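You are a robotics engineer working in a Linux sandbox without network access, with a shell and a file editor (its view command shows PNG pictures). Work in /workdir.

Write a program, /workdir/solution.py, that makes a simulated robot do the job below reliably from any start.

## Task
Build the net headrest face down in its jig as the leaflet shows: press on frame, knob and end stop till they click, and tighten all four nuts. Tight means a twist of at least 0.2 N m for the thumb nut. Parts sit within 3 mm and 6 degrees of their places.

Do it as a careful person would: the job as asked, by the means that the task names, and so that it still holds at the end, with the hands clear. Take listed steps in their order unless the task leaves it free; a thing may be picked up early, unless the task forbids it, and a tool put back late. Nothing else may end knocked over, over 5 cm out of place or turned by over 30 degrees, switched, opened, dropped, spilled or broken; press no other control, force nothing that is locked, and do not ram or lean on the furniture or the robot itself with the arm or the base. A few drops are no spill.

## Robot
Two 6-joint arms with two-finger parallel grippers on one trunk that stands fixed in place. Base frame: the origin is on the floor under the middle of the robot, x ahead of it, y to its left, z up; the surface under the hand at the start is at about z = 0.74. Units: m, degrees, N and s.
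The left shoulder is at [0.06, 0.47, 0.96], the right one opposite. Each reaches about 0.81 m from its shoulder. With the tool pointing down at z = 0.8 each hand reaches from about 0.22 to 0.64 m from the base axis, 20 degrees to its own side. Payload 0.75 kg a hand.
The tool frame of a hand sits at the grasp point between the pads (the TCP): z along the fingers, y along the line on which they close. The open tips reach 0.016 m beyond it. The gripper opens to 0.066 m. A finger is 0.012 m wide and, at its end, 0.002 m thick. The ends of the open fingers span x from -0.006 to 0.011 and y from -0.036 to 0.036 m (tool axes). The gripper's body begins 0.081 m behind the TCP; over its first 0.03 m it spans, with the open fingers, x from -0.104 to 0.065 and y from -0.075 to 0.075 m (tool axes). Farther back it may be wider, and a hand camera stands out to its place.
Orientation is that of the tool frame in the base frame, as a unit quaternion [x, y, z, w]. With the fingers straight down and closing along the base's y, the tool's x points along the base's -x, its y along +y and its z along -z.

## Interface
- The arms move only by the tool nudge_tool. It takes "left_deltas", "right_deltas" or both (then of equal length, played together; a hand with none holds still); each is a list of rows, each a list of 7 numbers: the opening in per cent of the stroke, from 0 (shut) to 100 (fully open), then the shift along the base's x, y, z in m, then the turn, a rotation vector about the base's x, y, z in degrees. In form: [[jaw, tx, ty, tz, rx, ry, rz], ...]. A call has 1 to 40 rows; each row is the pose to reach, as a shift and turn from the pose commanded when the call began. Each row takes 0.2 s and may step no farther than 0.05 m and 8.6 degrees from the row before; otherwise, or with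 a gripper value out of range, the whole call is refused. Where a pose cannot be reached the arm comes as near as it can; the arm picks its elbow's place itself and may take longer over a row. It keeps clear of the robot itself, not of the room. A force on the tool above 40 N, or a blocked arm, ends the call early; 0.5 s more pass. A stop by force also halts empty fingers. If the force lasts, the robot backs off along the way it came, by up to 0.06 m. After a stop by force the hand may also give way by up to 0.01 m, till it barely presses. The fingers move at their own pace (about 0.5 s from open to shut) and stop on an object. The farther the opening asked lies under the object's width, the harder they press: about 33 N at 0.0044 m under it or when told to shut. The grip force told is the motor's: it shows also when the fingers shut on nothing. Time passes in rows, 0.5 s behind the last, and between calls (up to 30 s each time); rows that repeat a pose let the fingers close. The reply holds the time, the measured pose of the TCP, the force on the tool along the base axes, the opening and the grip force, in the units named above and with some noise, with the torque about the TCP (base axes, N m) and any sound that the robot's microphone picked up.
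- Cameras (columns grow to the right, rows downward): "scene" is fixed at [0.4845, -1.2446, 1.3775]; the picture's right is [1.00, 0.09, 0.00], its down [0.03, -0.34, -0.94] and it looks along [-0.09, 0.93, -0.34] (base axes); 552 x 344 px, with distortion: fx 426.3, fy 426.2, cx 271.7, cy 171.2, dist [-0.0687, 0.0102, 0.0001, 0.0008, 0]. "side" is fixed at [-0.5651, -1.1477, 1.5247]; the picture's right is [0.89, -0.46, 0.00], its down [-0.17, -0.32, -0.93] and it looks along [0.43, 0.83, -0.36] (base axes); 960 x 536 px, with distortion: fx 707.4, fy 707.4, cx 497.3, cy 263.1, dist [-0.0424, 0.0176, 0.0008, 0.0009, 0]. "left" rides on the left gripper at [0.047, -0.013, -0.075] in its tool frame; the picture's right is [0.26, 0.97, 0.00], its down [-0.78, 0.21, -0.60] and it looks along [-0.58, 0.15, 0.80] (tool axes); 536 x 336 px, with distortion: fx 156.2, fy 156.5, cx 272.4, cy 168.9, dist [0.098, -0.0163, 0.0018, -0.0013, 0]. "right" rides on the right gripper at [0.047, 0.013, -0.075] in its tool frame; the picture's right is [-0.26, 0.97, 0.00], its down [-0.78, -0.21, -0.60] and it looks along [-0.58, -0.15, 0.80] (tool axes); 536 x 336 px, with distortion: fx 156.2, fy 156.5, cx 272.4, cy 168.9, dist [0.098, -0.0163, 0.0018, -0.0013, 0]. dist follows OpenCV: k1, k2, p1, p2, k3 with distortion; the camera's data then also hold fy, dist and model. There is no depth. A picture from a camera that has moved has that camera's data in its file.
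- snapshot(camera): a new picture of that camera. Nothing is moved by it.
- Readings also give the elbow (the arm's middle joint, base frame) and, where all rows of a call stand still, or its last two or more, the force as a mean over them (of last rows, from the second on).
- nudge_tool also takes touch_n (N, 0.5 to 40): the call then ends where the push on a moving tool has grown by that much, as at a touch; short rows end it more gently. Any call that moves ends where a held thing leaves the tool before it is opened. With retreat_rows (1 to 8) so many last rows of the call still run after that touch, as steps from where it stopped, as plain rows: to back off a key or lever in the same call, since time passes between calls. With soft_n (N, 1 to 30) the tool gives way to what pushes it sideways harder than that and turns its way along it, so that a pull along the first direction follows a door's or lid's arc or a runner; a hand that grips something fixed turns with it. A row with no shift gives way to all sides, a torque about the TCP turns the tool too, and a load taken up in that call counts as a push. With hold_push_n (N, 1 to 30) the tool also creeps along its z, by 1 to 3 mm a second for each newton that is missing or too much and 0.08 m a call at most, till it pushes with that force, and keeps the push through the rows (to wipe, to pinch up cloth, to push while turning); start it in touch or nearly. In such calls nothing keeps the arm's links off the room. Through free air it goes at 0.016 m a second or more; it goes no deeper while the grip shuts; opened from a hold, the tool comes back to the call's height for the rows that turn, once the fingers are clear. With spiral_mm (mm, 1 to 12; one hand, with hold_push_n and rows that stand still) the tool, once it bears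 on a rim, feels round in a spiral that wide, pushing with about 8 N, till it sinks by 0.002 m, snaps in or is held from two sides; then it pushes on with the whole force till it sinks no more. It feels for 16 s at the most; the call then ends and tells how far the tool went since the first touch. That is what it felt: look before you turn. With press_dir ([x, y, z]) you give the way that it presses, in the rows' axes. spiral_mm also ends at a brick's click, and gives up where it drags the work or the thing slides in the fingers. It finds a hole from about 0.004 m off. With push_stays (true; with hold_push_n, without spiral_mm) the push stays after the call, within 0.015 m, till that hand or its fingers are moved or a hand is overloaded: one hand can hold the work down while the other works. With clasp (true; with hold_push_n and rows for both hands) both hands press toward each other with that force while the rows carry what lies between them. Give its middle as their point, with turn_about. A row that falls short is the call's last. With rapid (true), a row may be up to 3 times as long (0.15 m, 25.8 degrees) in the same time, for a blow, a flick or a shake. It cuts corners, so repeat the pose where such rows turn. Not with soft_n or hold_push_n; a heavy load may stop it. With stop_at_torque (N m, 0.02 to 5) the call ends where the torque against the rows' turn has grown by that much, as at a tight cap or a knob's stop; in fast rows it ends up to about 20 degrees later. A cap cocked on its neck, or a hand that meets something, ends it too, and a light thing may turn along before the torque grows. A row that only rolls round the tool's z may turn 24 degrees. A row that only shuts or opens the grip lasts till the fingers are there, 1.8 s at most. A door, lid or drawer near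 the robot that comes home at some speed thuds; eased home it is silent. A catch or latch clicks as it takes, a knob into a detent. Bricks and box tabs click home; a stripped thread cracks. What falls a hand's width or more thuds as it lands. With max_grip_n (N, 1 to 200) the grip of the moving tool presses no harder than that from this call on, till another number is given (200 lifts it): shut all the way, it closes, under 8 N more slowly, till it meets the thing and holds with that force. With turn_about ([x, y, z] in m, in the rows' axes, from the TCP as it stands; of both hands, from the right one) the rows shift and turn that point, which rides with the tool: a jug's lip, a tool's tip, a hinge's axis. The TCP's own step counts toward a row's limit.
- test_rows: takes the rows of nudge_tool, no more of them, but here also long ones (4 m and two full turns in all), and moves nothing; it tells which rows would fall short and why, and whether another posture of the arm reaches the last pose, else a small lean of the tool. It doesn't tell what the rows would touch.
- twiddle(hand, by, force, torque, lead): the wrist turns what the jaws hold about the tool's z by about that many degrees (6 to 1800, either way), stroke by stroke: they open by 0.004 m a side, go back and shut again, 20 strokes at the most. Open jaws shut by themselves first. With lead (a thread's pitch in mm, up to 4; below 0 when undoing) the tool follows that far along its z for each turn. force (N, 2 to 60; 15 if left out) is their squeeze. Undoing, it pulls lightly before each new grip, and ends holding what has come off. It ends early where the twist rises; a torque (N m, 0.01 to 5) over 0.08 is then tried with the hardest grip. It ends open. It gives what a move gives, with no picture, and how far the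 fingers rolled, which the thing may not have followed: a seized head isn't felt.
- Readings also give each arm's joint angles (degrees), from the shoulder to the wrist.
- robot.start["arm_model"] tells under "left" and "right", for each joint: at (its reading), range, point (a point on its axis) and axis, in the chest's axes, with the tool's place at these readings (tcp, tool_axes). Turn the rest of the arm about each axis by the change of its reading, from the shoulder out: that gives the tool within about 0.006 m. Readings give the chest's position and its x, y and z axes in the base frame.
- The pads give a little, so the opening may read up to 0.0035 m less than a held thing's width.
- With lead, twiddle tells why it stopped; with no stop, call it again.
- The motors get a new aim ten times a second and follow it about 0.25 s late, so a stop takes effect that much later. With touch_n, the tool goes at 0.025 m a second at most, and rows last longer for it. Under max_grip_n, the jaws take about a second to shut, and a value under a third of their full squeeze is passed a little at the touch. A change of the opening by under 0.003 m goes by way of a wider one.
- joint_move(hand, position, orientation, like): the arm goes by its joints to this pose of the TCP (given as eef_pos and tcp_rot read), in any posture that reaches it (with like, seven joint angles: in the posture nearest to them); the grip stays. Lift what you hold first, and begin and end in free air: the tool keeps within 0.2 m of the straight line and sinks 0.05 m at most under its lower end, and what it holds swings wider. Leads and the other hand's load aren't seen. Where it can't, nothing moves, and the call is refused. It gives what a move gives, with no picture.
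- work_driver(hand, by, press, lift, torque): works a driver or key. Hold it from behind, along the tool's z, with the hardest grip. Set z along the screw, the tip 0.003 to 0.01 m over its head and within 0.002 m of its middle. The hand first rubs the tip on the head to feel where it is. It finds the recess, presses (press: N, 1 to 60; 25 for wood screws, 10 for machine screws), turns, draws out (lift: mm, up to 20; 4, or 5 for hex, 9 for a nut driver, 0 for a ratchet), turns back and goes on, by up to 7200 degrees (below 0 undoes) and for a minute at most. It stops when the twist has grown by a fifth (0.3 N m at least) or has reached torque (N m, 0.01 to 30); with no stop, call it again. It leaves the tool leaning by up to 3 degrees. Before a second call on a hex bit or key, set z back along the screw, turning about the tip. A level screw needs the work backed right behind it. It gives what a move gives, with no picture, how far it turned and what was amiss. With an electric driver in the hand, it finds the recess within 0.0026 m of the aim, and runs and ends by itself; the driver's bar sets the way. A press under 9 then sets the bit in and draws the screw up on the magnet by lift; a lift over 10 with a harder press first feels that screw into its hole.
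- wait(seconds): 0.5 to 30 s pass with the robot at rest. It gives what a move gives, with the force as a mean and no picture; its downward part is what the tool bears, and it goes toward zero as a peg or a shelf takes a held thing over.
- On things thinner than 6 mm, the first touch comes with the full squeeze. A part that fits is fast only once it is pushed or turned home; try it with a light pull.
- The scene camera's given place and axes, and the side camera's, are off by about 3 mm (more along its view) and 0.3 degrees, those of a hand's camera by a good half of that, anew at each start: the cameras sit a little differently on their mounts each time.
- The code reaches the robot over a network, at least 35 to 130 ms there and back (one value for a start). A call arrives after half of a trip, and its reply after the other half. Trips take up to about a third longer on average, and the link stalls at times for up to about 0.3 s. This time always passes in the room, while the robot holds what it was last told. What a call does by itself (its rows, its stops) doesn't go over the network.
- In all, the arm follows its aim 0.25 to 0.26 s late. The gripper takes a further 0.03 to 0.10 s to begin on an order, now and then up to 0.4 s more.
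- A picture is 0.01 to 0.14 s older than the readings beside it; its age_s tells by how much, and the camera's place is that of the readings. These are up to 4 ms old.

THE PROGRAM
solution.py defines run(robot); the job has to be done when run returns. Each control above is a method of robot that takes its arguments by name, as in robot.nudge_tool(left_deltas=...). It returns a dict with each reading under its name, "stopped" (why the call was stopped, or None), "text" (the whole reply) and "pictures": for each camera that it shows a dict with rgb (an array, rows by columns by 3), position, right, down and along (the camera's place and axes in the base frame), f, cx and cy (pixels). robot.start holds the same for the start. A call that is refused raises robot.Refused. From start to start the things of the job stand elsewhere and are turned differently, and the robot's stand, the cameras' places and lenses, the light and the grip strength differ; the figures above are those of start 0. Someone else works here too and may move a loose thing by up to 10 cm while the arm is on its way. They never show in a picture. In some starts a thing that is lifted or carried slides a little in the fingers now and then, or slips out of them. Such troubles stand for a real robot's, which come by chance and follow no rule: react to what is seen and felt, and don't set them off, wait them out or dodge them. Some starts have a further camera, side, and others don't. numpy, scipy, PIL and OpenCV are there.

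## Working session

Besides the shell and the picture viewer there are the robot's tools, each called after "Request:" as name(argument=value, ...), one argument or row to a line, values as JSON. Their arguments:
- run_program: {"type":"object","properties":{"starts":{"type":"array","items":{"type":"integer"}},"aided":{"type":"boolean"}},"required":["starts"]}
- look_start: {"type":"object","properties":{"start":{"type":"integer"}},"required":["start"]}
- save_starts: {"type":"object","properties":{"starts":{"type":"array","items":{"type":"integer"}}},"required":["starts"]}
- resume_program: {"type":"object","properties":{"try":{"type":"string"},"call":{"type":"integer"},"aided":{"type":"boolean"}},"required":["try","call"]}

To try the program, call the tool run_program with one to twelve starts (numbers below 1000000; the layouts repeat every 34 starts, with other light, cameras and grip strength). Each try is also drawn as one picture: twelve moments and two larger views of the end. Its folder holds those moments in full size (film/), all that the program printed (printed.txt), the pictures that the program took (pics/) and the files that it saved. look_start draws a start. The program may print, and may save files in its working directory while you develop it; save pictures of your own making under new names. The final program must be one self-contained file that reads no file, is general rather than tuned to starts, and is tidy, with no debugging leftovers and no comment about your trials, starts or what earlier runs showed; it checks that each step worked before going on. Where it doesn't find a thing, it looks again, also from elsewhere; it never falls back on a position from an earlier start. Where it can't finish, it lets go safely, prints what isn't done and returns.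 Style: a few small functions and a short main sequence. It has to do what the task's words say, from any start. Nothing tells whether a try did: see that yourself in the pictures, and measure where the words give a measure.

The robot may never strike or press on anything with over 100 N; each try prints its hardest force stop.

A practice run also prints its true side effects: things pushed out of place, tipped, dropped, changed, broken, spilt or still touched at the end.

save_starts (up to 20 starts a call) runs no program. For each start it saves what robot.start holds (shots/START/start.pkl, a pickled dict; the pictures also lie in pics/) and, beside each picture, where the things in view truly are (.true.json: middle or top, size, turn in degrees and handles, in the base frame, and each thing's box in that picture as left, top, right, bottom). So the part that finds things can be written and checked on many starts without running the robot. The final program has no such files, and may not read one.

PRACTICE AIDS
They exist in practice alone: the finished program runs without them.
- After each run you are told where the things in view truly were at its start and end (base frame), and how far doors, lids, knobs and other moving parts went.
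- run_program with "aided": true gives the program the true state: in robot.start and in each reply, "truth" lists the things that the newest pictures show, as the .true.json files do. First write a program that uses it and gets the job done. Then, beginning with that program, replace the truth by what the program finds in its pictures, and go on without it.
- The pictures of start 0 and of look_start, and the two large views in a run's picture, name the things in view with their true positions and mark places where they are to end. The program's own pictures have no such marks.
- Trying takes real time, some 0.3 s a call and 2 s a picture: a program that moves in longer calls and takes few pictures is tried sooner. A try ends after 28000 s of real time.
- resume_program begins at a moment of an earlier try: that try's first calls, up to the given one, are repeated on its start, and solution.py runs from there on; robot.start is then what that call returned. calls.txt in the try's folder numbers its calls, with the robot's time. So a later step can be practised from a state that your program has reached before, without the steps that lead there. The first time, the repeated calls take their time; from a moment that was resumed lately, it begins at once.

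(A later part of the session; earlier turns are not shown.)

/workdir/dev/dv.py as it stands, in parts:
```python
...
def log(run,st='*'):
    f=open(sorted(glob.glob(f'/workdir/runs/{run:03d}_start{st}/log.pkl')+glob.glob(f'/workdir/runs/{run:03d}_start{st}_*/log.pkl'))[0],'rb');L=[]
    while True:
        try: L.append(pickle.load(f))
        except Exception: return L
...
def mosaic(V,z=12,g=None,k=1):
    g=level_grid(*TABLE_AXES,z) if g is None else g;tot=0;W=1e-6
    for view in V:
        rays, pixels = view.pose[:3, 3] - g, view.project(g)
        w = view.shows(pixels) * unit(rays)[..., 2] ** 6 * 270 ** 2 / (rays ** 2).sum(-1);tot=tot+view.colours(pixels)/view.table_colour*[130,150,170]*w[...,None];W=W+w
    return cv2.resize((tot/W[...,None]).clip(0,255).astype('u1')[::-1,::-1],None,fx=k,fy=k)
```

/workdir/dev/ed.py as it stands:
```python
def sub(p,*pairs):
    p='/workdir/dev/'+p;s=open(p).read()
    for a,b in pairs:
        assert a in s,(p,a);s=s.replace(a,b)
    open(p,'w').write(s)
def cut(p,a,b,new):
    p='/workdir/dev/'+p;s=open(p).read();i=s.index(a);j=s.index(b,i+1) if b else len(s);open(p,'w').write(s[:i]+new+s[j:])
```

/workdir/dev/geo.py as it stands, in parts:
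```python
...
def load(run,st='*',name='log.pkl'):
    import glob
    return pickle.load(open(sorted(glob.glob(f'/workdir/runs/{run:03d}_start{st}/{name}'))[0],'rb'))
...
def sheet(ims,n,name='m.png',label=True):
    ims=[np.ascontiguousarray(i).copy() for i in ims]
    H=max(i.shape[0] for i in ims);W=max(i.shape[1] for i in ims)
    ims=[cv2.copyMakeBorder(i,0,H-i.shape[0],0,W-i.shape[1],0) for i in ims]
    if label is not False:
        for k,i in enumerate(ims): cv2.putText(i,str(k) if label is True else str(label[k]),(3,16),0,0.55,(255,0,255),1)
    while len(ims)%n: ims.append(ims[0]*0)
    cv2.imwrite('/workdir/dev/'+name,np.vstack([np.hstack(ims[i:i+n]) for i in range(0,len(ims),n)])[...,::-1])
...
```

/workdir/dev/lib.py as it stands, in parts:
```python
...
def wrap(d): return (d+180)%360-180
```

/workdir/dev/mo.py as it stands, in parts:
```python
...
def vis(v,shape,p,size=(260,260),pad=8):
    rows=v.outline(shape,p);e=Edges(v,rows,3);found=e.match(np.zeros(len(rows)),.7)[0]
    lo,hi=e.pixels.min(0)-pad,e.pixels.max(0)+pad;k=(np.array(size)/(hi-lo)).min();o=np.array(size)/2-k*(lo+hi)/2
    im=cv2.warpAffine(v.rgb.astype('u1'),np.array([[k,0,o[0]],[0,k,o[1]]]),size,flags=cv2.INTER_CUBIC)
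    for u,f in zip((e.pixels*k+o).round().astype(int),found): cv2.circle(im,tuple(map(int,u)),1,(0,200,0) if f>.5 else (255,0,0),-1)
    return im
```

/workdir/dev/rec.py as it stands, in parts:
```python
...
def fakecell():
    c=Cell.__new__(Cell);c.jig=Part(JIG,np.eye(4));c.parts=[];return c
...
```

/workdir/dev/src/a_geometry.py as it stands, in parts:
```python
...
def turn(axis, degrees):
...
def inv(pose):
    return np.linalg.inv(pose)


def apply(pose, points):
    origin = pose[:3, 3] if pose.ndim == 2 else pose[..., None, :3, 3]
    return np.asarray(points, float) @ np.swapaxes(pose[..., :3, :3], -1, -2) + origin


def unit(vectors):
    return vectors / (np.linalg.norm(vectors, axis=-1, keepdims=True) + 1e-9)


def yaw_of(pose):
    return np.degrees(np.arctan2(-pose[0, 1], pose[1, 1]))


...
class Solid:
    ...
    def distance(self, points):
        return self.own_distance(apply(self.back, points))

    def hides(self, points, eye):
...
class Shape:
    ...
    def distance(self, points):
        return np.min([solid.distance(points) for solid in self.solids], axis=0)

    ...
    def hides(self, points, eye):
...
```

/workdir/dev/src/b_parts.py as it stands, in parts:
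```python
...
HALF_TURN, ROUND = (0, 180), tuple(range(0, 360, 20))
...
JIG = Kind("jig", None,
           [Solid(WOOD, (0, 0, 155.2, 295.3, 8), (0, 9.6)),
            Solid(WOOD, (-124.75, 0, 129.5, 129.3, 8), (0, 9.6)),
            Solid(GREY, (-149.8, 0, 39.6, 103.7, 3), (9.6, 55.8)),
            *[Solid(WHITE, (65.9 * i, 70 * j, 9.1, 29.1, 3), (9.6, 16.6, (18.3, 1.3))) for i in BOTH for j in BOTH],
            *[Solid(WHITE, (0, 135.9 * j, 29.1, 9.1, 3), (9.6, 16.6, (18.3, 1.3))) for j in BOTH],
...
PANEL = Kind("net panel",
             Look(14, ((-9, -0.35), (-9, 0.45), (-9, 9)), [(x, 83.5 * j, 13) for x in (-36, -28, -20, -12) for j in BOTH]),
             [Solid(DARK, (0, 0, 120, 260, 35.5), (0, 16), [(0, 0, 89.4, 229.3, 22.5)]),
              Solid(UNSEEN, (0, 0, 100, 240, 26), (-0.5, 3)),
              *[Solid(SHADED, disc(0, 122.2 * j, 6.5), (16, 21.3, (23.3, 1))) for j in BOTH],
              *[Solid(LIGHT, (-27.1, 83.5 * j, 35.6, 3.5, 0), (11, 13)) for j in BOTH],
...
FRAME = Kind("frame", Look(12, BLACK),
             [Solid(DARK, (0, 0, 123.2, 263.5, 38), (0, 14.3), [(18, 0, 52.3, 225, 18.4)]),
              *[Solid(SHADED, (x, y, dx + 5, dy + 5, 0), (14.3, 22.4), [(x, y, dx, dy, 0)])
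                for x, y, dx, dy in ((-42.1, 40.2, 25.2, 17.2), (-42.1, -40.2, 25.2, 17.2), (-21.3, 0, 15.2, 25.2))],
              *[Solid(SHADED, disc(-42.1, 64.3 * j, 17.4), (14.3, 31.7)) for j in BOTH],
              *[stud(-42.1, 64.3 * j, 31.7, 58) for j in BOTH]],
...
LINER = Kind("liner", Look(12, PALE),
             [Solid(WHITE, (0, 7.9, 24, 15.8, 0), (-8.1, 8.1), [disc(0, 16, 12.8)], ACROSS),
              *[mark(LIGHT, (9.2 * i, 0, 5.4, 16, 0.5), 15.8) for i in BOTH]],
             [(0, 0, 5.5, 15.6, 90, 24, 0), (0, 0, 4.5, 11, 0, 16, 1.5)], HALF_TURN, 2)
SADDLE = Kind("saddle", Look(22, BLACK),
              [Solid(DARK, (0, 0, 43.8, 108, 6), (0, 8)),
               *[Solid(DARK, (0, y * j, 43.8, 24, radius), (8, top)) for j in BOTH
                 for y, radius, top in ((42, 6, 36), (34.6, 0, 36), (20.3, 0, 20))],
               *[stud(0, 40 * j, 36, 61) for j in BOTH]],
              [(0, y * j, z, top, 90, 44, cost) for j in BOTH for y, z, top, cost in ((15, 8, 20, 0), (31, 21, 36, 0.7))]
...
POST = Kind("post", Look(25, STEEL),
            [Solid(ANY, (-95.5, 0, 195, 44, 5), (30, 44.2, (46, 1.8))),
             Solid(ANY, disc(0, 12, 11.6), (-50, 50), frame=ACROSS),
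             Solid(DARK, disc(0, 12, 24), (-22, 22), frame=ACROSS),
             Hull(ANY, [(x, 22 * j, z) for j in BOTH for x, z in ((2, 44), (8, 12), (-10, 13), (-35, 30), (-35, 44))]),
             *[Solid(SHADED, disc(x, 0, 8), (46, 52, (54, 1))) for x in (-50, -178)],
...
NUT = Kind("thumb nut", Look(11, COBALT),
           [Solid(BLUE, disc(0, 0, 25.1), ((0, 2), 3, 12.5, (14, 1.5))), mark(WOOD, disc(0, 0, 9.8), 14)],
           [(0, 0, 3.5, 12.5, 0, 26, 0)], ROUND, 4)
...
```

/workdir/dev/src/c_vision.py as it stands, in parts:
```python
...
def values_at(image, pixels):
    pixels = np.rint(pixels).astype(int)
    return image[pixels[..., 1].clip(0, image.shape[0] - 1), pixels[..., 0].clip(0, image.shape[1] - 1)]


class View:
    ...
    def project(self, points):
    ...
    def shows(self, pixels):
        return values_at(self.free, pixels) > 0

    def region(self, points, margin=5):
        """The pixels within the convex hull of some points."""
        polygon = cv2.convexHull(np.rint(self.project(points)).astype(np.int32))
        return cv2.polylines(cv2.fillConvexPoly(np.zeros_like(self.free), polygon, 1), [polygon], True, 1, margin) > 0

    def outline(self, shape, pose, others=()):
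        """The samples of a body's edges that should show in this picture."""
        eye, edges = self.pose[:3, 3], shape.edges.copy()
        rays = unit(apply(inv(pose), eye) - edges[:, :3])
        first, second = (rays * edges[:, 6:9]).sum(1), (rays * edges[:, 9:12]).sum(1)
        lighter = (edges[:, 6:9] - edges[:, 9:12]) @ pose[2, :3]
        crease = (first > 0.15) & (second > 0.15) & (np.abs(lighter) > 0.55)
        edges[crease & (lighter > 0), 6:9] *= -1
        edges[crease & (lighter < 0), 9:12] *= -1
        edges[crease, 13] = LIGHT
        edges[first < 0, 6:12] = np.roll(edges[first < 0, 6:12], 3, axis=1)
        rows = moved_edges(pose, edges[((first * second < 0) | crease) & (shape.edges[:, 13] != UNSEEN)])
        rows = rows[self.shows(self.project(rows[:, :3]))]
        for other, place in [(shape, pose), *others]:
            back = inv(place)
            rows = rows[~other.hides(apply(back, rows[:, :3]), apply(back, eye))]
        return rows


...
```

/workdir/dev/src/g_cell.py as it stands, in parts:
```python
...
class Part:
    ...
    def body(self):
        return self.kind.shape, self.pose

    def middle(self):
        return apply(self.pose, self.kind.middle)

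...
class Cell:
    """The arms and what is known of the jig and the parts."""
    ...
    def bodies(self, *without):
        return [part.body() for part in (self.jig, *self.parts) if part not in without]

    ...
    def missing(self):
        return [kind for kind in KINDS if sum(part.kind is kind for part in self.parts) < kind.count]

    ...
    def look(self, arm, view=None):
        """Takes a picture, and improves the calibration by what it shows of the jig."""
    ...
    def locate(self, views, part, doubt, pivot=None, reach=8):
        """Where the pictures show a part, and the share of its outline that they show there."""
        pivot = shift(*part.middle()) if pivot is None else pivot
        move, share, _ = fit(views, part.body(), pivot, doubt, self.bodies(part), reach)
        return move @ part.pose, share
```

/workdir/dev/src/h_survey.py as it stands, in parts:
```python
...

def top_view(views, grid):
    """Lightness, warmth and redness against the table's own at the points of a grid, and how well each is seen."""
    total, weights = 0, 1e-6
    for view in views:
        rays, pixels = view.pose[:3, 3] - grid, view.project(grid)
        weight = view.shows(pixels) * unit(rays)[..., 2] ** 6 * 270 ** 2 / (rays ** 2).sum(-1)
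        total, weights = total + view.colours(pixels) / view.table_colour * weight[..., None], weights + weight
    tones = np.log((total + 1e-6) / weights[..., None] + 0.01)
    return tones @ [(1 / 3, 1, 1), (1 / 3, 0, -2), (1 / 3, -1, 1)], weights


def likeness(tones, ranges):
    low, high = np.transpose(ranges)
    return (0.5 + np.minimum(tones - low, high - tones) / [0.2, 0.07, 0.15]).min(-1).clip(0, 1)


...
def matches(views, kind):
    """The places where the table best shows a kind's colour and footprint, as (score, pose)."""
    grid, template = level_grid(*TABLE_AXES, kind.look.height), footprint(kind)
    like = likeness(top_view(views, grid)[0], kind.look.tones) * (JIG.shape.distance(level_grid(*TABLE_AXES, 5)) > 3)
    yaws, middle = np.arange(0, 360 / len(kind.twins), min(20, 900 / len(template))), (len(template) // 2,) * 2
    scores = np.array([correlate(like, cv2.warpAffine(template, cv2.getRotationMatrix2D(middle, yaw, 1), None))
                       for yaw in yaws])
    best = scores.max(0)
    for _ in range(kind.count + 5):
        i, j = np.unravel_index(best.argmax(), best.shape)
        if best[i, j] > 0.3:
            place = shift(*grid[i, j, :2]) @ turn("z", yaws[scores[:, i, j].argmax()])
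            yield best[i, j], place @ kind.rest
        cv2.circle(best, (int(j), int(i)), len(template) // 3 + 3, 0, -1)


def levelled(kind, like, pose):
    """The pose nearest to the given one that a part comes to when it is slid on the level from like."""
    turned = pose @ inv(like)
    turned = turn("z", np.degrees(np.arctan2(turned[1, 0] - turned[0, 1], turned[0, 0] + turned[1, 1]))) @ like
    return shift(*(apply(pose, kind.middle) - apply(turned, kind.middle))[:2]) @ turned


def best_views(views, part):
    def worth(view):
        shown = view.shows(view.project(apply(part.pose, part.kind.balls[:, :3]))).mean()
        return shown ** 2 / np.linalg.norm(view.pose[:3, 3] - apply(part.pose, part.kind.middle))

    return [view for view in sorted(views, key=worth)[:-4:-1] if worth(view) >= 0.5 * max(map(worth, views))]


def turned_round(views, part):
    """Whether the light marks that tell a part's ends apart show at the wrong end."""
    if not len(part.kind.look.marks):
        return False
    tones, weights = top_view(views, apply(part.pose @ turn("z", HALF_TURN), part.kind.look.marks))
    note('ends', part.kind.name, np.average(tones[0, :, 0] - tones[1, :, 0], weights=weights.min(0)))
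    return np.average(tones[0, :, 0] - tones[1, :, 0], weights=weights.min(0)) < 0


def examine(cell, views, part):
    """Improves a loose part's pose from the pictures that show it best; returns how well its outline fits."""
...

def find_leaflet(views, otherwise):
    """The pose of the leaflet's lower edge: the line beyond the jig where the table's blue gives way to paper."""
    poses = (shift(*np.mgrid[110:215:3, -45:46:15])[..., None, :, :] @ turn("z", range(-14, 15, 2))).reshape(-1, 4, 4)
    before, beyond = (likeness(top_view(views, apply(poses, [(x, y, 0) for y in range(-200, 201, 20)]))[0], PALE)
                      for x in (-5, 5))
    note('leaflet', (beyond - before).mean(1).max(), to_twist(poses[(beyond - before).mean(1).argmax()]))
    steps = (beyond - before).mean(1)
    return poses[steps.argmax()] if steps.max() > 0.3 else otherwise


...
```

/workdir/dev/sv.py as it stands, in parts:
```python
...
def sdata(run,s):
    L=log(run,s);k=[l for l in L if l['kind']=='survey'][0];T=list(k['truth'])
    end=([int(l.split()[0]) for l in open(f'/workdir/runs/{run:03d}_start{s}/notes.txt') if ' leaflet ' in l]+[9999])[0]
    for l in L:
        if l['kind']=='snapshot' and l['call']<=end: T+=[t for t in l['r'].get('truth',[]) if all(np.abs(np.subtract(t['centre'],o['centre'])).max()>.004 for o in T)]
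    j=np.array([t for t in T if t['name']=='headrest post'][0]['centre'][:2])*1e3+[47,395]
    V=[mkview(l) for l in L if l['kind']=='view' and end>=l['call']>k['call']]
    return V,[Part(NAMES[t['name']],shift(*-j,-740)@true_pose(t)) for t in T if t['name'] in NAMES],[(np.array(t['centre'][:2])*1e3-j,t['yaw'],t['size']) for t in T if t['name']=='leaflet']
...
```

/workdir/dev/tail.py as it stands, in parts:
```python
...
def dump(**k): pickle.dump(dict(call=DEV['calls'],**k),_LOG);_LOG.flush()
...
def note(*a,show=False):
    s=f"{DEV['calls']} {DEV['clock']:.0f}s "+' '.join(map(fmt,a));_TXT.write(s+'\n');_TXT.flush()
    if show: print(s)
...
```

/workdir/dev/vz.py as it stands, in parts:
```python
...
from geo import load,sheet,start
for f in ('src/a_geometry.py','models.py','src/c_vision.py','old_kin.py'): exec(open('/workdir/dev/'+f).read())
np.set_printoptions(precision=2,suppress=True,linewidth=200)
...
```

```bash
cd /workdir/dev; cat > q.py <<'E'
from rec import *
ims=[]
for r,s in NEW[:6]:
    V,P,F=sdata(r,s);c=fakecell();o=[]
    for p in P:
        if p.kind in (POST,SADDLE,FRAME,PANEL):
            M=list(matches(V,p.kind));sc,po=min(M,key=lambda m:np.linalg.norm(apply(m[1],p.kind.middle)-p.middle()))
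            q=Part(p.kind,p.pose.copy());sh=examine(c,V,q)
            o.append(f"{p.kind.name[:4]} t{sc:.2f} d{np.linalg.norm(apply(po,p.kind.middle)-p.middle()):.0f},{wrap(yaw_of(po)-yaw_of(p.pose)):.0f} e{sh:.2f}")
            if p.kind in(POST,SADDLE):
                from mo import vis
                ims.append(vis(best_views(V,q)[0],p.kind.shape,q.pose,(330,300),14))
    print(s,*o)
sheet(ims,4)
E
python q.py
```

```text
61 net  t0.93 d1,177 e0.66 sadd t0.66 d6,-11 e0.70 post t0.79 d1,-176 e0.47 fram t0.69 d1,2 e0.64
36 net  t0.68 d0,-2 e0.88 sadd t0.57 d7,-165 e0.68 post t0.82 d1,0 e0.48 fram t0.90 d2,0 e0.71
35 net  t0.60 d6,1 e0.78 sadd t0.63 d5,-2 e0.73 post t0.63 d6,-176 e0.38 fram t0.82 d2,1 e0.69
42 net  t0.88 d1,-180 e0.79 sadd t0.57 d4,-11 e0.73 post t0.84 d3,-176 e0.61 fram t0.81 d2,-3 e0.76
52 net  t0.71 d3,179 e0.68 sadd t0.66 d17,-5 e0.65 post t0.86 d3,0 e0.52 fram t0.78 d2,-3 e0.61
63 net  t0.86 d1,-180 e0.75 sadd t0.55 d4,-4 e0.73 post t0.81 d6,-176 e0.63 fram t0.75 d1,-0 e0.67
```

View /workdir/dev/m.png

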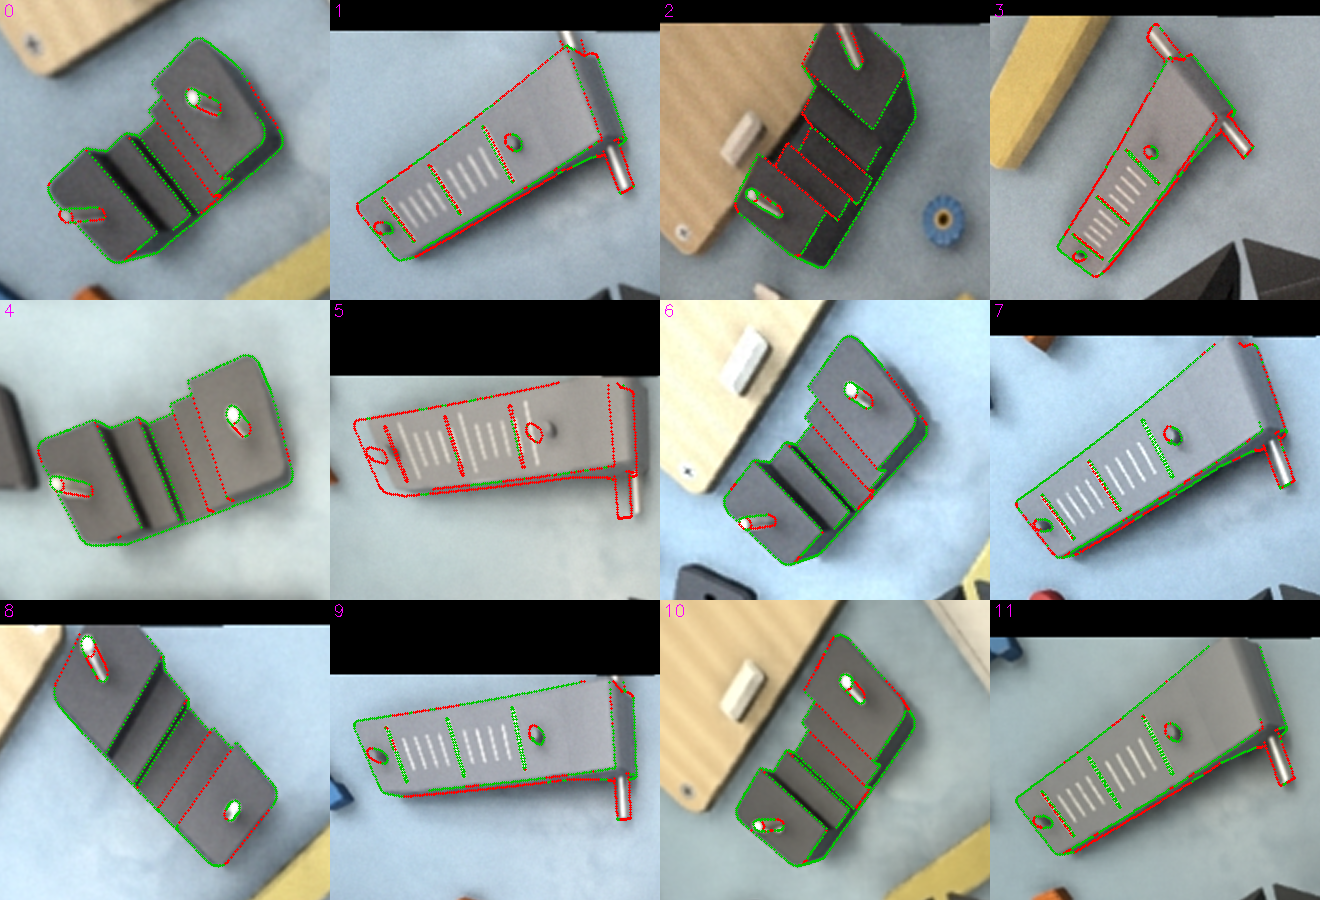

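```bash
cd /workdir/dev; cat > q.py <<'E'
from rec import *
from mo import vis
ims=[]
for r,s in [(23,61),(23,35)]:
    V,P,F=sdata(r,s);c=fakecell()
    for p in P:
        if p.kind is PANEL:
            for v in best_views(V,p):
                NOTES.clear();turned_round([v],p);print(s,NOTES);ims.append(vis(v,p.kind.shape,p.pose,(420,330),14))
    ims.append(cv2.resize(mosaic(V),None,fx=.69,fy=.69,interpolation=3))
sheet(ims,3)
E
python q.py
```

```text
61 [('ends', 'net panel', np.float64(0.5244961641311687))]
61 [('ends', 'net panel', np.float64(0.6257836148584572))]
35 [('ends', 'net panel', np.float64(0.29653311708514296))]
```

View /workdir/dev/m.png

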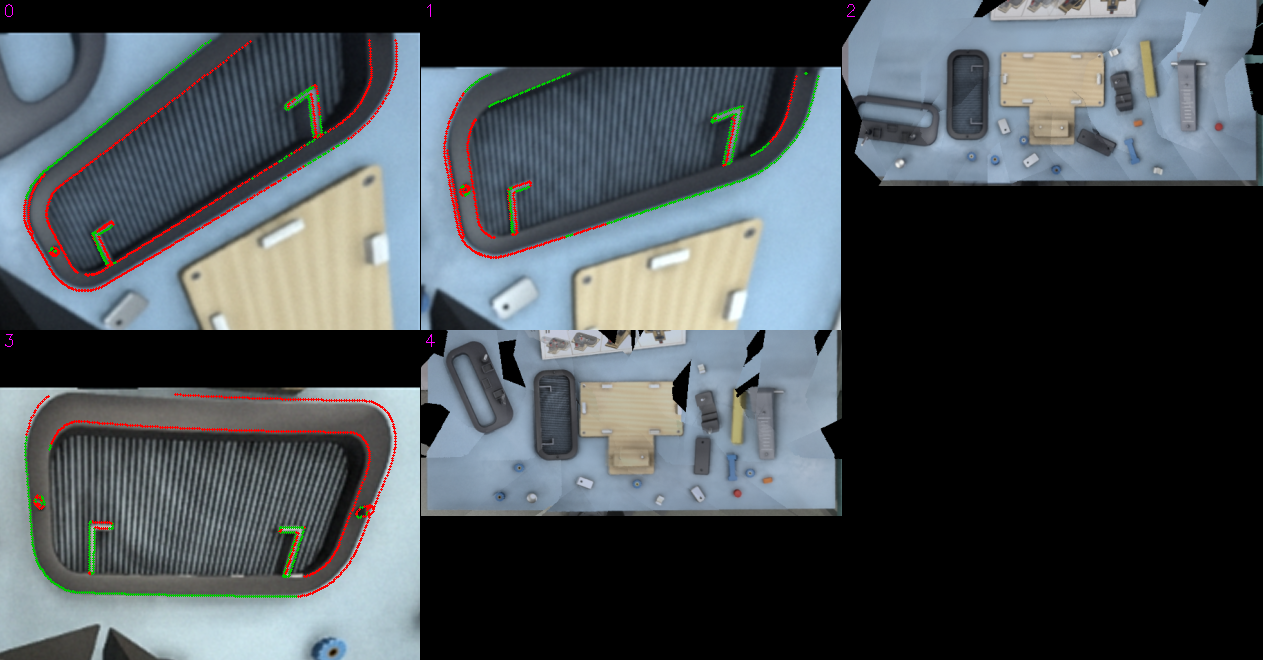

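```bash
cd /workdir/dev; cat > q.py <<'E'
from ed import *
sub('src/c_vision.py',('''    def outline(self, shape''','''    def silhouette(self, shape, pose, margin):
        """The pixels that a body covers, its holes included."""
        return np.any([self.region(apply(pose, piece[:, :3]), margin) for piece in shape.pieces if len(piece)], axis=0)

    def outline(self, shape'''))
sub('src/h_survey.py',('''def top_view(views, grid):
    """Lightness, warmth and redness against the table's own at the points of a grid, and how well each is seen."""
''','''def tones_of(colours):
    """Lightness, warmth and redness of colours that are given as shares of the table's."""
    return np.log(colours + 0.01) @ np.float32([(1 / 3, 1, 1), (1 / 3, 0, -2), (1 / 3, -1, 1)])


def top_view(views, grid):
    """The tones at the points of a grid, and how well each is seen."""
'''),('''    tones = np.log((total + 1e-6) / weights[..., None] + 0.01)
    return tones @ [(1 / 3, 1, 1), (1 / 3, 0, -2), (1 / 3, -1, 1)], weights
''','''    return tones_of((total + 1e-6) / weights[..., None]), weights
'''),('''as (score, pose)."""''','''as poses."""'''),
('''            yield best[i, j], place @ kind.rest
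''','''            yield from place @ turn("z", (0,) if 180 in kind.twins else HALF_TURN) @ kind.rest
'''))
cut('src/h_survey.py','def turned_round','def find_leaflet','''def contrast(view, part):
    """How much more a part's colour shows on it than round it, and its light marks at the right end than the wrong."""
    look, (points, normals) = part.kind.look, part.kind.shape.skin
    pixels = view.project(apply(part.pose, points))
    facing = (unit(apply(inv(part.pose), view.pose[:3, 3]) - points) * normals).sum(1).clip(0) * view.shows(pixels)
    inside = np.average(likeness(tones_of(values_at(view.rgb, pixels) / view.table_colour), look.tones), weights=facing + 1e-9)
    ring = view.silhouette(*part.body(), 9) & ~view.silhouette(*part.body(), 3) & (view.free > 0)
    score = inside - likeness(tones_of(view.rgb[ring] / view.table_colour), look.tones).sum() / (ring.sum() + 1)
    if len(look.marks):
        tones, weights = top_view([view], apply(part.pose @ turn("z", HALF_TURN), look.marks))
        score += np.average(tones[0, :, 0] - tones[1, :, 0], weights=weights.min(0)).clip(-0.2, 0.2) - 0.2
    return score


def examine(cell, views, part):
    """Improves a loose part's pose from the pictures that show it best; returns how well they show it, up to 2."""
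    scores = []
    for view in best_views(views, part)[::-1]:
        pose, share = cell.locate([view], part, [4, 4, 0.3, 0.2, 0.2, 6], reach=8)
        scores.append((share, contrast(view, Part(part.kind, pose))))
        if share > 0.4:
            part.pose = levelled(part.kind, part.pose, pose)
    part.scores = np.mean(scores, axis=0)
    return np.mean(scores, axis=0).sum()


def recognise(cell, views, sure):
    """Adds the missing parts that the pictures show with a score above sure, and returns the doubtful ones."""
    def fits_in(part):
        return part.kind in cell.missing() and all(
            min(other.distance(*part.body()), part.distance(*other.body())) > 1 for other in cell.parts)

    found = [Part(kind, pose) for kind in cell.missing() for pose in matches(views, kind)]
    scores = {part: examine(cell, views, part) for part in found if fits_in(part)}
    ranking = sorted(scores, key=scores.get, reverse=True)
    cell.ranking = ranking
    for part in ranking:
        if scores[part] > sure and fits_in(part):
            note('found', part.kind.name, scores[part], part.pose[:2, 3], yaw_of(part.pose))
            cell.parts.append(part)
    return [part for part in ranking if scores[part] > 0.7 and fits_in(part)]


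''')
E
python q.py; cat > rec.py <<'E'
from sv import *
def fakecell():
    c=Cell.__new__(Cell);c.jig=Part(JIG,np.eye(4));c.parts=[];return c
def label(p,P):
    q=min(P,key=lambda q:np.linalg.norm((q.middle()-p.middle())[:2]));d=np.linalg.norm((q.middle()-p.middle())[:2]);a=min(abs(wrap(yaw_of(q.pose)-yaw_of(p.pose)+t)) for t in p.kind.twins)*(p.kind.twins!=ROUND)
    if q.kind is p.kind and d<7: return ('T' if a<9 else 'flip' if a>165 else 'turn'),q
    if p.kind is NUT and d>25 and sum(p.scores)>1.1: return 'T',p
    return ('on' if any(min(o.distance(*p.body()),p.distance(*o.body()))<1 for o in P) else 'free'),q
if __name__=='__main__':
 R=collections.defaultdict(list)
 for r,s in eval(sys.argv[1]):
    V,P,F=sdata(r,s);c=fakecell();t0=time.time();NOTES.clear();D=recognise(c,V,1.35);seen=set()
    for p in c.ranking:
        l,q=label(p,P)
        if (l,q,p.kind) not in seen: R[p.kind.name,l].append((sum(p.scores),*p.scores,s,q.kind.name))
        seen.add((l,q,p.kind))
    print(s,[(p.kind.name,label(p,P)[0]) for p in c.parts if label(p,P)[0]!='T'],[k.name for k in c.missing()],'unlisted',[q.kind.name for q in P if ('T',q,q.kind) not in seen],'%.0fs'%(time.time()-t0))
    sdata.cache_clear()
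 pickle.dump(dict(R),open(sys.argv[2],'wb'))
E
cat > rs.py <<'E'
import pickle,collections
R=collections.defaultdict(list)
for f in('/tmp/ra','/tmp/rb'):
    for k,v in pickle.load(open(f,'rb')).items(): R[k]+=v
for k in sorted({k for k,l in R}):
    f=lambda v:'%.2f(%.2f,%.2f s%d)'%v[:4]
    T=sorted(R[k,'T']);print(f'{k:9}','T',f(T[0]),'%.2f'%T[1][0],'med',f(T[len(T)//2])[:15],*[l+' '+'%.2f'%max(R[k,l])[0]+(max(R[k,l])[4][:4] if l=='on' else '') for l in('flip','turn','on','free') if R[k,l]])
E
cat > rec.sh <<'E'
python rec.py "NEW" /tmp/ra > a.txt 2>&1 & python rec.py "RUNS" /tmp/rb > b.txt 2>&1; wait; cat a.txt b.txt; python rs.py
E
time bash rec.sh
```

```text
61 [] ['post', 'thumb nut', 'knob'] unlisted [] 27s
36 [] ['post', 'thumb nut', 'clamp', 'knob'] unlisted [] 26s
35 [] ['post', 'thumb nut', 'clamp', 'knob'] unlisted ['post'] 25s
42 [] ['thumb nut', 'clamp', 'knob'] unlisted [] 23s
52 [] ['thumb nut'] unlisted [] 22s
63 [] ['post', 'thumb nut', 'clamp', 'knob'] unlisted ['post'] 23s
58 [] ['post', 'thumb nut', 'clamp', 'knob'] unlisted [] 24s
60 [] ['post', 'thumb nut', 'clamp'] unlisted [] 25s
1 [] ['post', 'thumb nut', 'knob'] unlisted [] 27s
4 [] ['thumb nut'] unlisted [] 23s
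15 [] ['thumb nut'] unlisted [] 23s
18 [] ['knob'] unlisted [] 21s
24 [] ['clamp', 'knob'] unlisted [] 20s
26 [] ['post', 'thumb nut', 'clamp', 'liner'] unlisted [] 21s
28 [] ['saddle', 'liner'] unlisted ['liner'] 21s
31 [] ['thumb nut', 'clamp', 'knob'] unlisted [] 21s
36 [] ['post', 'saddle', 'thumb nut', 'knob'] unlisted ['saddle'] 21s
clamp     T 0.73(0.55,0.17 s63) 0.93 med 1.45(0.68,0.77  flip 1.12 on 0.96post free 0.87
cover     T 1.63(0.76,0.87 s60) 1.64 med 1.76(0.88,0.87  on 1.06sadd free 0.57
cushion   T 1.37(0.59,0.77 s1) 1.37 med 1.57(0.78,0.78  on 1.06cush
end stop  T 1.43(0.87,0.56 s31) 1.54 med 1.67(0.86,0.80  free 0.79
frame     T 1.45(0.61,0.84 s52) 1.46 med 1.57(0.73,0.85  flip 0.99 on 1.16net 
knob      T 1.06(0.64,0.43 s42) 1.08 med 1.15(0.76,0.40  on 1.17clam free 0.83
lift pawl T 1.38(0.78,0.60 s63) 1.55 med 1.61(0.78,0.83  on 0.76thum free 0.30
liner     T 1.34(0.60,0.74 s26) 1.39 med 1.59(0.80,0.79  on 1.31knob free 0.76
net panel T 1.47(0.76,0.71 s1) 1.62 med 1.70(0.76,0.94  flip 1.39 on 1.24fram
post      T 1.24(0.45,0.79 s61) 1.29 med 1.35(0.61,0.74  flip 1.09 on 1.30post free 0.75
saddle    T 1.30(0.61,0.70 s28) 1.36 med 1.42(0.72,0.70  on 1.15cove free 0.63
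thumb nut T 0.64(0.39,0.25 s36) 0.98 med 1.39(0.69,0.70  on 1.06lift free 1.09
tilt pawl T 1.43(0.76,0.67 s61) 1.50 med 1.60(0.90,0.69 
real	3m21.725s
user	6m9.396s
sys	0m2.434s
```

```bash
cd /workdir/dev; cat > q.py <<'E'
from rec import *
from mo import vis
S=collections.defaultdict(list);ims=[]
for r,s in NEW+RUNS[::2]:
    V,P,F=sdata(r,s);c=fakecell()
    for p in P:
        for v in best_views(V,p)[:2]:
            pose,sh=c.locate([v],p,[2,2,.3,.2,.2,3]);pts,n=p.kind.shape.skin;eye=apply(inv(pose),v.pose[:3,3])
            px=v.project(apply(pose,pts));m=cv2.erode(v.silhouette(p.kind.shape,pose,1).astype('u1'),np.ones((3,3)))
            ok=((unit(eye-pts)*n).sum(1)>.25)&v.shows(px)&(values_at(m,px)>0)&~p.kind.shape.hides(pts+.3*n,eye)
            t=tones_of(values_at(v.rgb,px)/v.table_colour);nz=n@pose[2,:3]
            for nm,w in(('top',nz>.8),('side',abs(nz)<.3)):
                if (ok&w).sum()>10: S[p.kind.name,nm].append(np.median(t[ok&w],axis=0))
            ring=v.silhouette(p.kind.shape,pose,9)&~v.silhouette(p.kind.shape,pose,3)&(v.free>0)
            S[p.kind.name,'ring'].append(np.percentile(tones_of(v.rgb[ring]/v.table_colour),[15,85],axis=0).ravel())
            cc=contrast(v,Part(p.kind,pose))
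            if sh+cc<1.12: im=vis(v,p.kind.shape,pose,(160,160),10);cv2.putText(im,'%d %.2f %.2f'%(s,sh,cc),(30,15),0,.5,(255,255,0));ims.append(im)
    sdata.cache_clear()
for k,v in sorted(S.items()):
    if k[1]!='ring' or k[0] in('knob','saddle'): print(*k,*np.percentile(v,[3,50,97],axis=0).T.round(2))
sheet(ims[:32],8)
E
python q.py
```

```text
clamp side [-0.67 -0.5  -0.14] [-0.04  0.01  0.28] [-0.04 -0.01  0.02]
clamp top [-0.29  0.28  0.5 ] [0.11 0.22 0.28] [0.   0.03 0.07]
cover side [-1.65 -1.37 -1.03] [-0.11 -0.01  0.08] [0.01 0.04 0.07]
cover top [-0.79 -0.6  -0.42] [0.13 0.16 0.2 ] [0.05 0.07 0.1 ]
cushion side [-0.83 -0.48 -0.1 ] [0.45 0.64 0.72] [-0.33 -0.25 -0.22]
cushion top [-0.12  0.05  0.15] [0.61 0.74 0.8 ] [-0.36 -0.32 -0.21]
end stop side [-1.31 -1.13 -0.99] [0.93 1.12 1.28] [0.78 0.96 1.05]
end stop top [-0.66 -0.52 -0.44] [1.04 1.14 1.22] [0.78 0.87 0.93]
frame side [-1.83 -1.33 -1.16] [-0.06  0.04  0.17] [0.04 0.06 0.09]
frame top [-0.85 -0.76 -0.62] [0.13 0.15 0.17] [0.06 0.08 0.09]
knob ring [-0.62 -0.21 -0.03] [-0.03 -0.01  0.05] [-0.1  -0.02 -0.  ] [-0.1  -0.04  0.1 ] [-0.01  0.02  0.52] [-0.01  0.01  0.02]
knob side [-0.65 -0.48 -0.01] [-0.03 -0.    0.31] [-0.05 -0.02  0.  ]
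knob top [-0.28  0.12  0.32] [0.16 0.23 0.28] [0.01 0.02 0.04]
lift pawl side [-1.32 -1.03 -0.68] [-0.71 -0.55 -0.46] [-0.12 -0.06 -0.03]
lift pawl top [-0.36 -0.24 -0.14] [-0.6 -0.4 -0.3] [-0.1  -0.03  0.02]
liner side [-0.5  -0.22  0.28] [0.14 0.21 0.39] [-0.03  0.    0.03]
liner top [0.18 0.28 0.4 ] [0.17 0.25 0.29] [-0.    0.01  0.04]
net panel side [-2.25 -1.72 -1.49] [-0.01  0.1   0.16] [0.06 0.07 0.12]
net panel top [-0.99 -0.88 -0.74] [0.01 0.05 0.07] [0.03 0.05 0.06]
post side [-0.72 -0.58 -0.54] [0.06 0.09 0.13] [0.02 0.04 0.05]
post top [-0.18 -0.14 -0.05] [0.15 0.16 0.18] [0.04 0.06 0.07]
saddle ring [-0.51 -0.26 -0.1 ] [-0.05 -0.01  0.02] [-0.25 -0.03 -0.  ] [-0.06  0.07  0.15] [-0.02  0.06  0.64] [-0.01  0.01  0.02]
saddle side [-1.49 -1.26 -0.67] [0.02 0.1  0.23] [0.04 0.06 0.09]
saddle top [-0.95 -0.73 -0.41] [0.11 0.16 0.2 ] [0.05 0.08 0.1 ]
thumb nut side [-1.19 -0.82 -0.56] [-0.68 -0.51 -0.27] [-0.09 -0.05  0.  ]
thumb nut top [-0.5  -0.26 -0.02] [-0.52 -0.36 -0.03] [-0.07 -0.04  0.02]
tilt pawl side [-1.19 -0.95 -0.66] [0.89 1.07 1.32] [0.01 0.1  0.16]
tilt pawl top [-0.54 -0.39 -0.22] [1.06 1.29 1.51] [-0.17 -0.01  0.1 ]
```

View /workdir/dev/m.png

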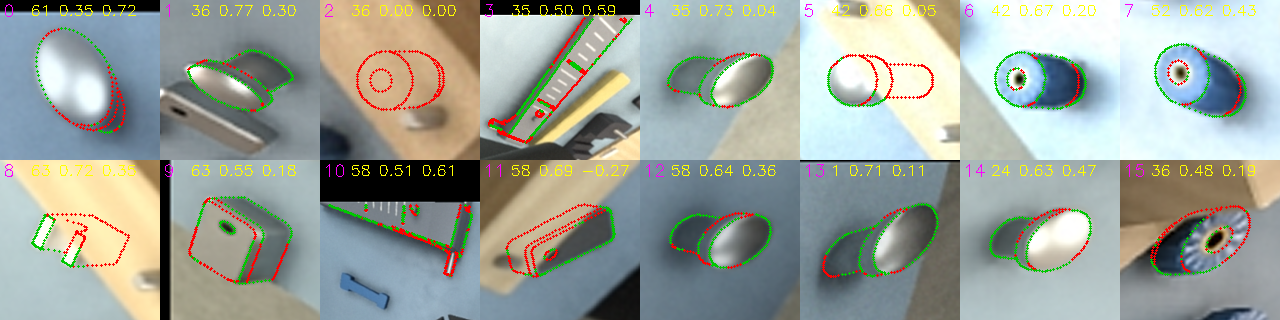

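```bash
cd /workdir/dev; cat > q.py <<'E'
from ed import *
cut('src/h_survey.py','def best_views','def examine','''def best_views(cell, views, part):
    """Up to three pictures that show most of a part, from near by and from above; the best comes last."""
    points, worth = apply(part.pose, part.kind.balls[:, :3]), {}
    for view in views:
        ray = view.pose[:3, 3] - part.middle()
        worth[view] = view.sees(points, cell.bodies(part)).mean() ** 2 * ray[2] / (ray @ ray)
    return [view for view in sorted(views, key=worth.get)[-3:] if worth[view] >= 0.55 * max(worth.values())]


def contrast(view, part):
    """How much more a part's colour shows on it than round it, less what is amiss with its light marks."""
    look, (points, normals) = part.kind.look, part.kind.shape.skin
    points, normals = apply(part.pose, points), normals @ part.pose[:3, :3].T
    pixels = view.project(points)
    facing = (unit(view.pose[:3, 3] - points) * normals).sum(1).clip(0) * (normals[:, 2] + 0.1).clip(0) * view.shows(pixels)
    ring = view.silhouette(*part.body(), 9) & ~view.silhouette(*part.body(), 3) & (view.free > 0)
    inside, outside = (likeness(tones_of(colours / view.table_colour), look.tones)
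                       for colours in (values_at(view.rgb, pixels), view.rgb[ring]))
    score = np.average(inside, weights=facing + 1e-9) - outside.sum() / (len(outside) + 1)
    if len(look.marks):
        tones, weights = top_view([view], apply(part.pose @ turn("z", HALF_TURN), look.marks))
        score += np.average(tones[0, :, 0] - tones[1, :, 0], weights=weights.min(0)).clip(-0.2, 0.2) - 0.2
    return score


''')
sub('src/h_survey.py',('best_views(views, part)[::-1]','best_views(cell, views, part)'))
sub('src/c_vision.py',('''        rows = rows[self.shows(self.project(rows[:, :3]))]
        for other, place in [(shape, pose), *others]:
            back = inv(place)
            rows = rows[~other.hides(apply(back, rows[:, :3]), apply(back, eye))]
        return rows
''','''        return rows[self.sees(rows[:, :3], [(shape, pose), *others])]
'''),('''    def region(''','''    def sees(self, points, bodies):
        """Which of the points are in the picture and not behind one of the bodies."""
        seen = self.shows(self.project(points))
        for shape, pose in bodies:
            seen[seen] = ~shape.hides(apply(inv(pose), points[seen]), apply(inv(pose), self.pose[:3, 3]))
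        return seen

    def region('''))
E
python q.py; time bash rec.sh
```

```text
61 [] ['post', 'saddle', 'knob'] unlisted [] 20s
36 [] ['saddle', 'thumb nut'] unlisted ['saddle'] 22s
35 [('post', 'on')] ['thumb nut'] unlisted ['post'] 23s
42 [] ['thumb nut'] unlisted [] 20s
52 [] ['saddle'] unlisted ['saddle'] 21s
63 [('post', 'on')] ['clamp'] unlisted ['post'] 23s
58 [] ['knob'] unlisted [] 24s
60 [] [] unlisted [] 23s
1 [] [] unlisted [] 20s
4 [] [] unlisted [] 22s
15 [] [] unlisted [] 20s
18 [] [] unlisted [] 18s
24 [] ['clamp'] unlisted [] 17s
26 [] ['thumb nut'] unlisted [] 19s
28 [] ['liner'] unlisted ['liner'] 22s
31 [] ['knob'] unlisted [] 19s
36 [] ['saddle', 'thumb nut'] unlisted ['saddle'] 20s
clamp     T 1.03(0.55,0.48 s63) 1.34 med 1.61(0.68,0.92  flip 1.17 on 1.00post free 0.83
cover     T 1.67(0.72,0.96 s15) 1.68 med 1.82(0.92,0.90  on 1.09sadd free 0.67
cushion   T 1.41(0.48,0.93 s1) 1.49 med 1.67(0.76,0.91  on 1.09cush
end stop  T 1.64(0.77,0.86 s35) 1.71 med 1.77(0.85,0.92  free 0.93
frame     T 1.51(0.61,0.90 s18) 1.51 med 1.61(0.70,0.91  flip 0.98 on 1.18net 
knob      T 1.24(0.53,0.71 s31) 1.30 med 1.46(0.58,0.89  on 1.23clam free 0.90
lift pawl T 1.59(0.61,0.98 s35) 1.60 med 1.74(0.76,0.98  on 0.79thum free 0.40
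liner     T 1.54(0.60,0.94 s26) 1.56 med 1.73(0.76,0.97  on 1.33knob free 0.96
net panel T 1.47(0.76,0.70 s1) 1.64 med 1.70(0.76,0.94  flip 1.39 on 1.23fram
post      T 1.32(0.47,0.85 s61) 1.40 med 1.45(0.61,0.84  flip 1.12 on 1.42post free 0.90
saddle    T 1.30(0.43,0.87 s61) 1.37 med 1.53(0.73,0.79  on 1.15cove free 0.70
thumb nut T 1.10(0.31,0.80 s18) 1.11 med 1.44(0.66,0.78  on 1.12lift free 0.66
tilt pawl T 1.53(0.76,0.77 s61) 1.61 med 1.67(0.86,0.81 
real	2m59.743s
user	5m38.151s
sys	0m2.356s
```

```bash
cd /workdir/dev; cat > q.py <<'E'
from ed import *
cut('src/h_survey.py','def examine','def recognise','''def examine(cell, views, part):
    """Improves a loose part's pose from the pictures that show it best; returns how well they show it, up to 2."""
    views, scores, doubt = best_views(cell, views, part), [], min(part.kind.size.max() / 10, 8)
    pose, _ = cell.locate(views, part, [doubt, doubt, 0.3, 0.2, 0.2, 6], reach=int(2 * doubt))
    part.pose = levelled(part.kind, part.pose, pose)
    for view in views:
        pose, share = cell.locate([view], part, [2, 2, 0.3, 0.2, 0.2, 3], reach=5)
        scores.append((share, contrast(view, Part(part.kind, pose))))
        if share > 0.4:
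            part.pose = levelled(part.kind, part.pose, pose)
    part.scores = np.mean(scores, axis=0)
    return np.mean(scores, axis=0).sum()


''')
E
python q.py; time bash rec.sh
```

```text
61 [] ['post', 'knob'] unlisted [] 31s
36 [] ['thumb nut'] unlisted [] 28s
35 [('post', 'on')] ['thumb nut'] unlisted ['post'] 31s
42 [] ['thumb nut'] unlisted [] 30s
52 [] ['saddle'] unlisted ['saddle'] 30s
63 [('post', 'on')] ['clamp'] unlisted ['post'] 30s
58 [] ['knob'] unlisted [] 30s
60 [] [] unlisted [] 29s
1 [] [] unlisted [] 30s
4 [] [] unlisted [] 32s
15 [] [] unlisted [] 30s
18 [] [] unlisted [] 26s
24 [] ['clamp'] unlisted [] 30s
26 [] ['thumb nut'] unlisted [] 26s
28 [] ['liner'] unlisted ['liner'] 28s
31 [] ['knob'] unlisted [] 27s
36 [] ['saddle', 'thumb nut'] unlisted ['saddle'] 21s
clamp     T 1.04(0.56,0.49 s63) 1.34 med 1.61(0.69,0.92  flip 1.17 on 0.99post free 0.84
cover     T 1.68(0.72,0.96 s15) 1.68 med 1.82(0.92,0.90  on 1.18sadd free 0.73
cushion   T 1.40(0.47,0.93 s1) 1.50 med 1.64(0.72,0.93  on 1.09cush
end stop  T 1.63(0.77,0.86 s35) 1.71 med 1.77(0.86,0.91  free 0.93
frame     T 1.51(0.61,0.90 s18) 1.51 med 1.61(0.70,0.91  flip 0.98 on 1.19net 
knob      T 1.24(0.53,0.71 s31) 1.31 med 1.46(0.57,0.89  on 1.23clam free 0.90
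lift pawl T 1.60(0.63,0.97 s61) 1.60 med 1.73(0.76,0.98  on 0.78thum free 0.37
liner     T 1.54(0.60,0.94 s26) 1.56 med 1.73(0.77,0.97  on 1.33knob free 0.96
net panel T 1.47(0.76,0.70 s1) 1.64 med 1.70(0.76,0.94  flip 1.40 on 1.23fram
post      T 1.32(0.47,0.85 s61) 1.40 med 1.45(0.61,0.84  flip 1.11 on 1.42post free 0.94
saddle    T 1.37(0.70,0.67 s42) 1.41 med 1.48(0.69,0.79  on 1.15cove free 0.82
thumb nut T 1.11(0.34,0.77 s58) 1.11 med 1.44(0.70,0.74  on 1.12lift free 0.66
tilt pawl T 1.54(0.77,0.77 s61) 1.62 med 1.68(0.88,0.80 
real	4m12.829s
user	7m55.413s
sys	0m2.792s
```

```bash
cd /workdir/dev; cat > q.py <<'E'
from rec import *
from mo import vis
ims=[]
for r,s,k in [(23,35,POST),(23,63,POST),(23,52,SADDLE),(22,36,SADDLE),(22,28,LINER)]:
    V,P,F=sdata(r,s);c=fakecell()
    for q in P:
      if q.kind is k:
        C=[Part(k,p) for p in matches(V,k)];C=[p for p in C if np.linalg.norm(p.middle()-q.middle())<40]
        for p in C:
            d0=p.middle()-q.middle();sc=examine(c,V,p);print(s,k.name,d0,p.middle()-q.middle(),'%.0f'%wrap(yaw_of(p.pose)-yaw_of(q.pose)),p.scores)
        t=Part(k,q.pose.copy());examine(c,V,t);print('  true',q.middle(),t.middle()-q.middle(),t.scores)
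        if C and k is LINER: continue
        p=max(C or [t],key=lambda p:sum(p.scores))
        ims+=[vis(v,k.shape,p.pose,(260,260),14) for v in best_views(c,V,p)[-2:]]
sheet(ims,5)
E
python q.py
```

```text
35 post [ 4.73  3.   -0.  ] [15.77  2.4  -0.  ] -176 [0.22 0.76]
35 post [ 4.73  3.   -0.  ] [ 7.16  1.99 -0.  ] 0 [0.57 0.85]
  true [ -48.73 -395.     12.89] [7.16 1.99 0.  ] [0.57 0.85]
63 post [ 4.73  3.   -0.  ] [ 6.53  3.21 -0.  ] -175 [0.26 0.81]
63 post [ 4.73  3.   -0.  ] [ 7.02  2.59 -0.  ] 0 [0.62 0.78]
  true [ -48.73 -395.     12.89] [7.02 2.59 0.  ] [0.62 0.78]
52 saddle [ 0. 17.  0.] [-0.47 18.8   0.  ] 0 [0.36 0.72]
52 saddle [  6. -35.   0.] [  5.64 -28.78   0.  ] 7 [0.28 0.59]
  true [  78.  -219.    30.5] [1.03 0.93 0.  ] [0.68 0.75]
36 saddle [-12.  -4.   0.] [-15.51  -2.75   0.  ] 172 [0.23 0.52]
  true [  30.  -180.    30.5] [ 0.23 -0.39  0.  ] [0.55 0.75]
  true [105. -95.   8.] [ 0.27 -0.6   0.  ] [0.74 0.76]
28 liner [0. 2. 0.] [-0.38  0.53  0.  ] 0 [0.74 0.95]
  true [-208. -458.    8.] [-0.38  0.53  0.  ] [0.74 0.95]
```

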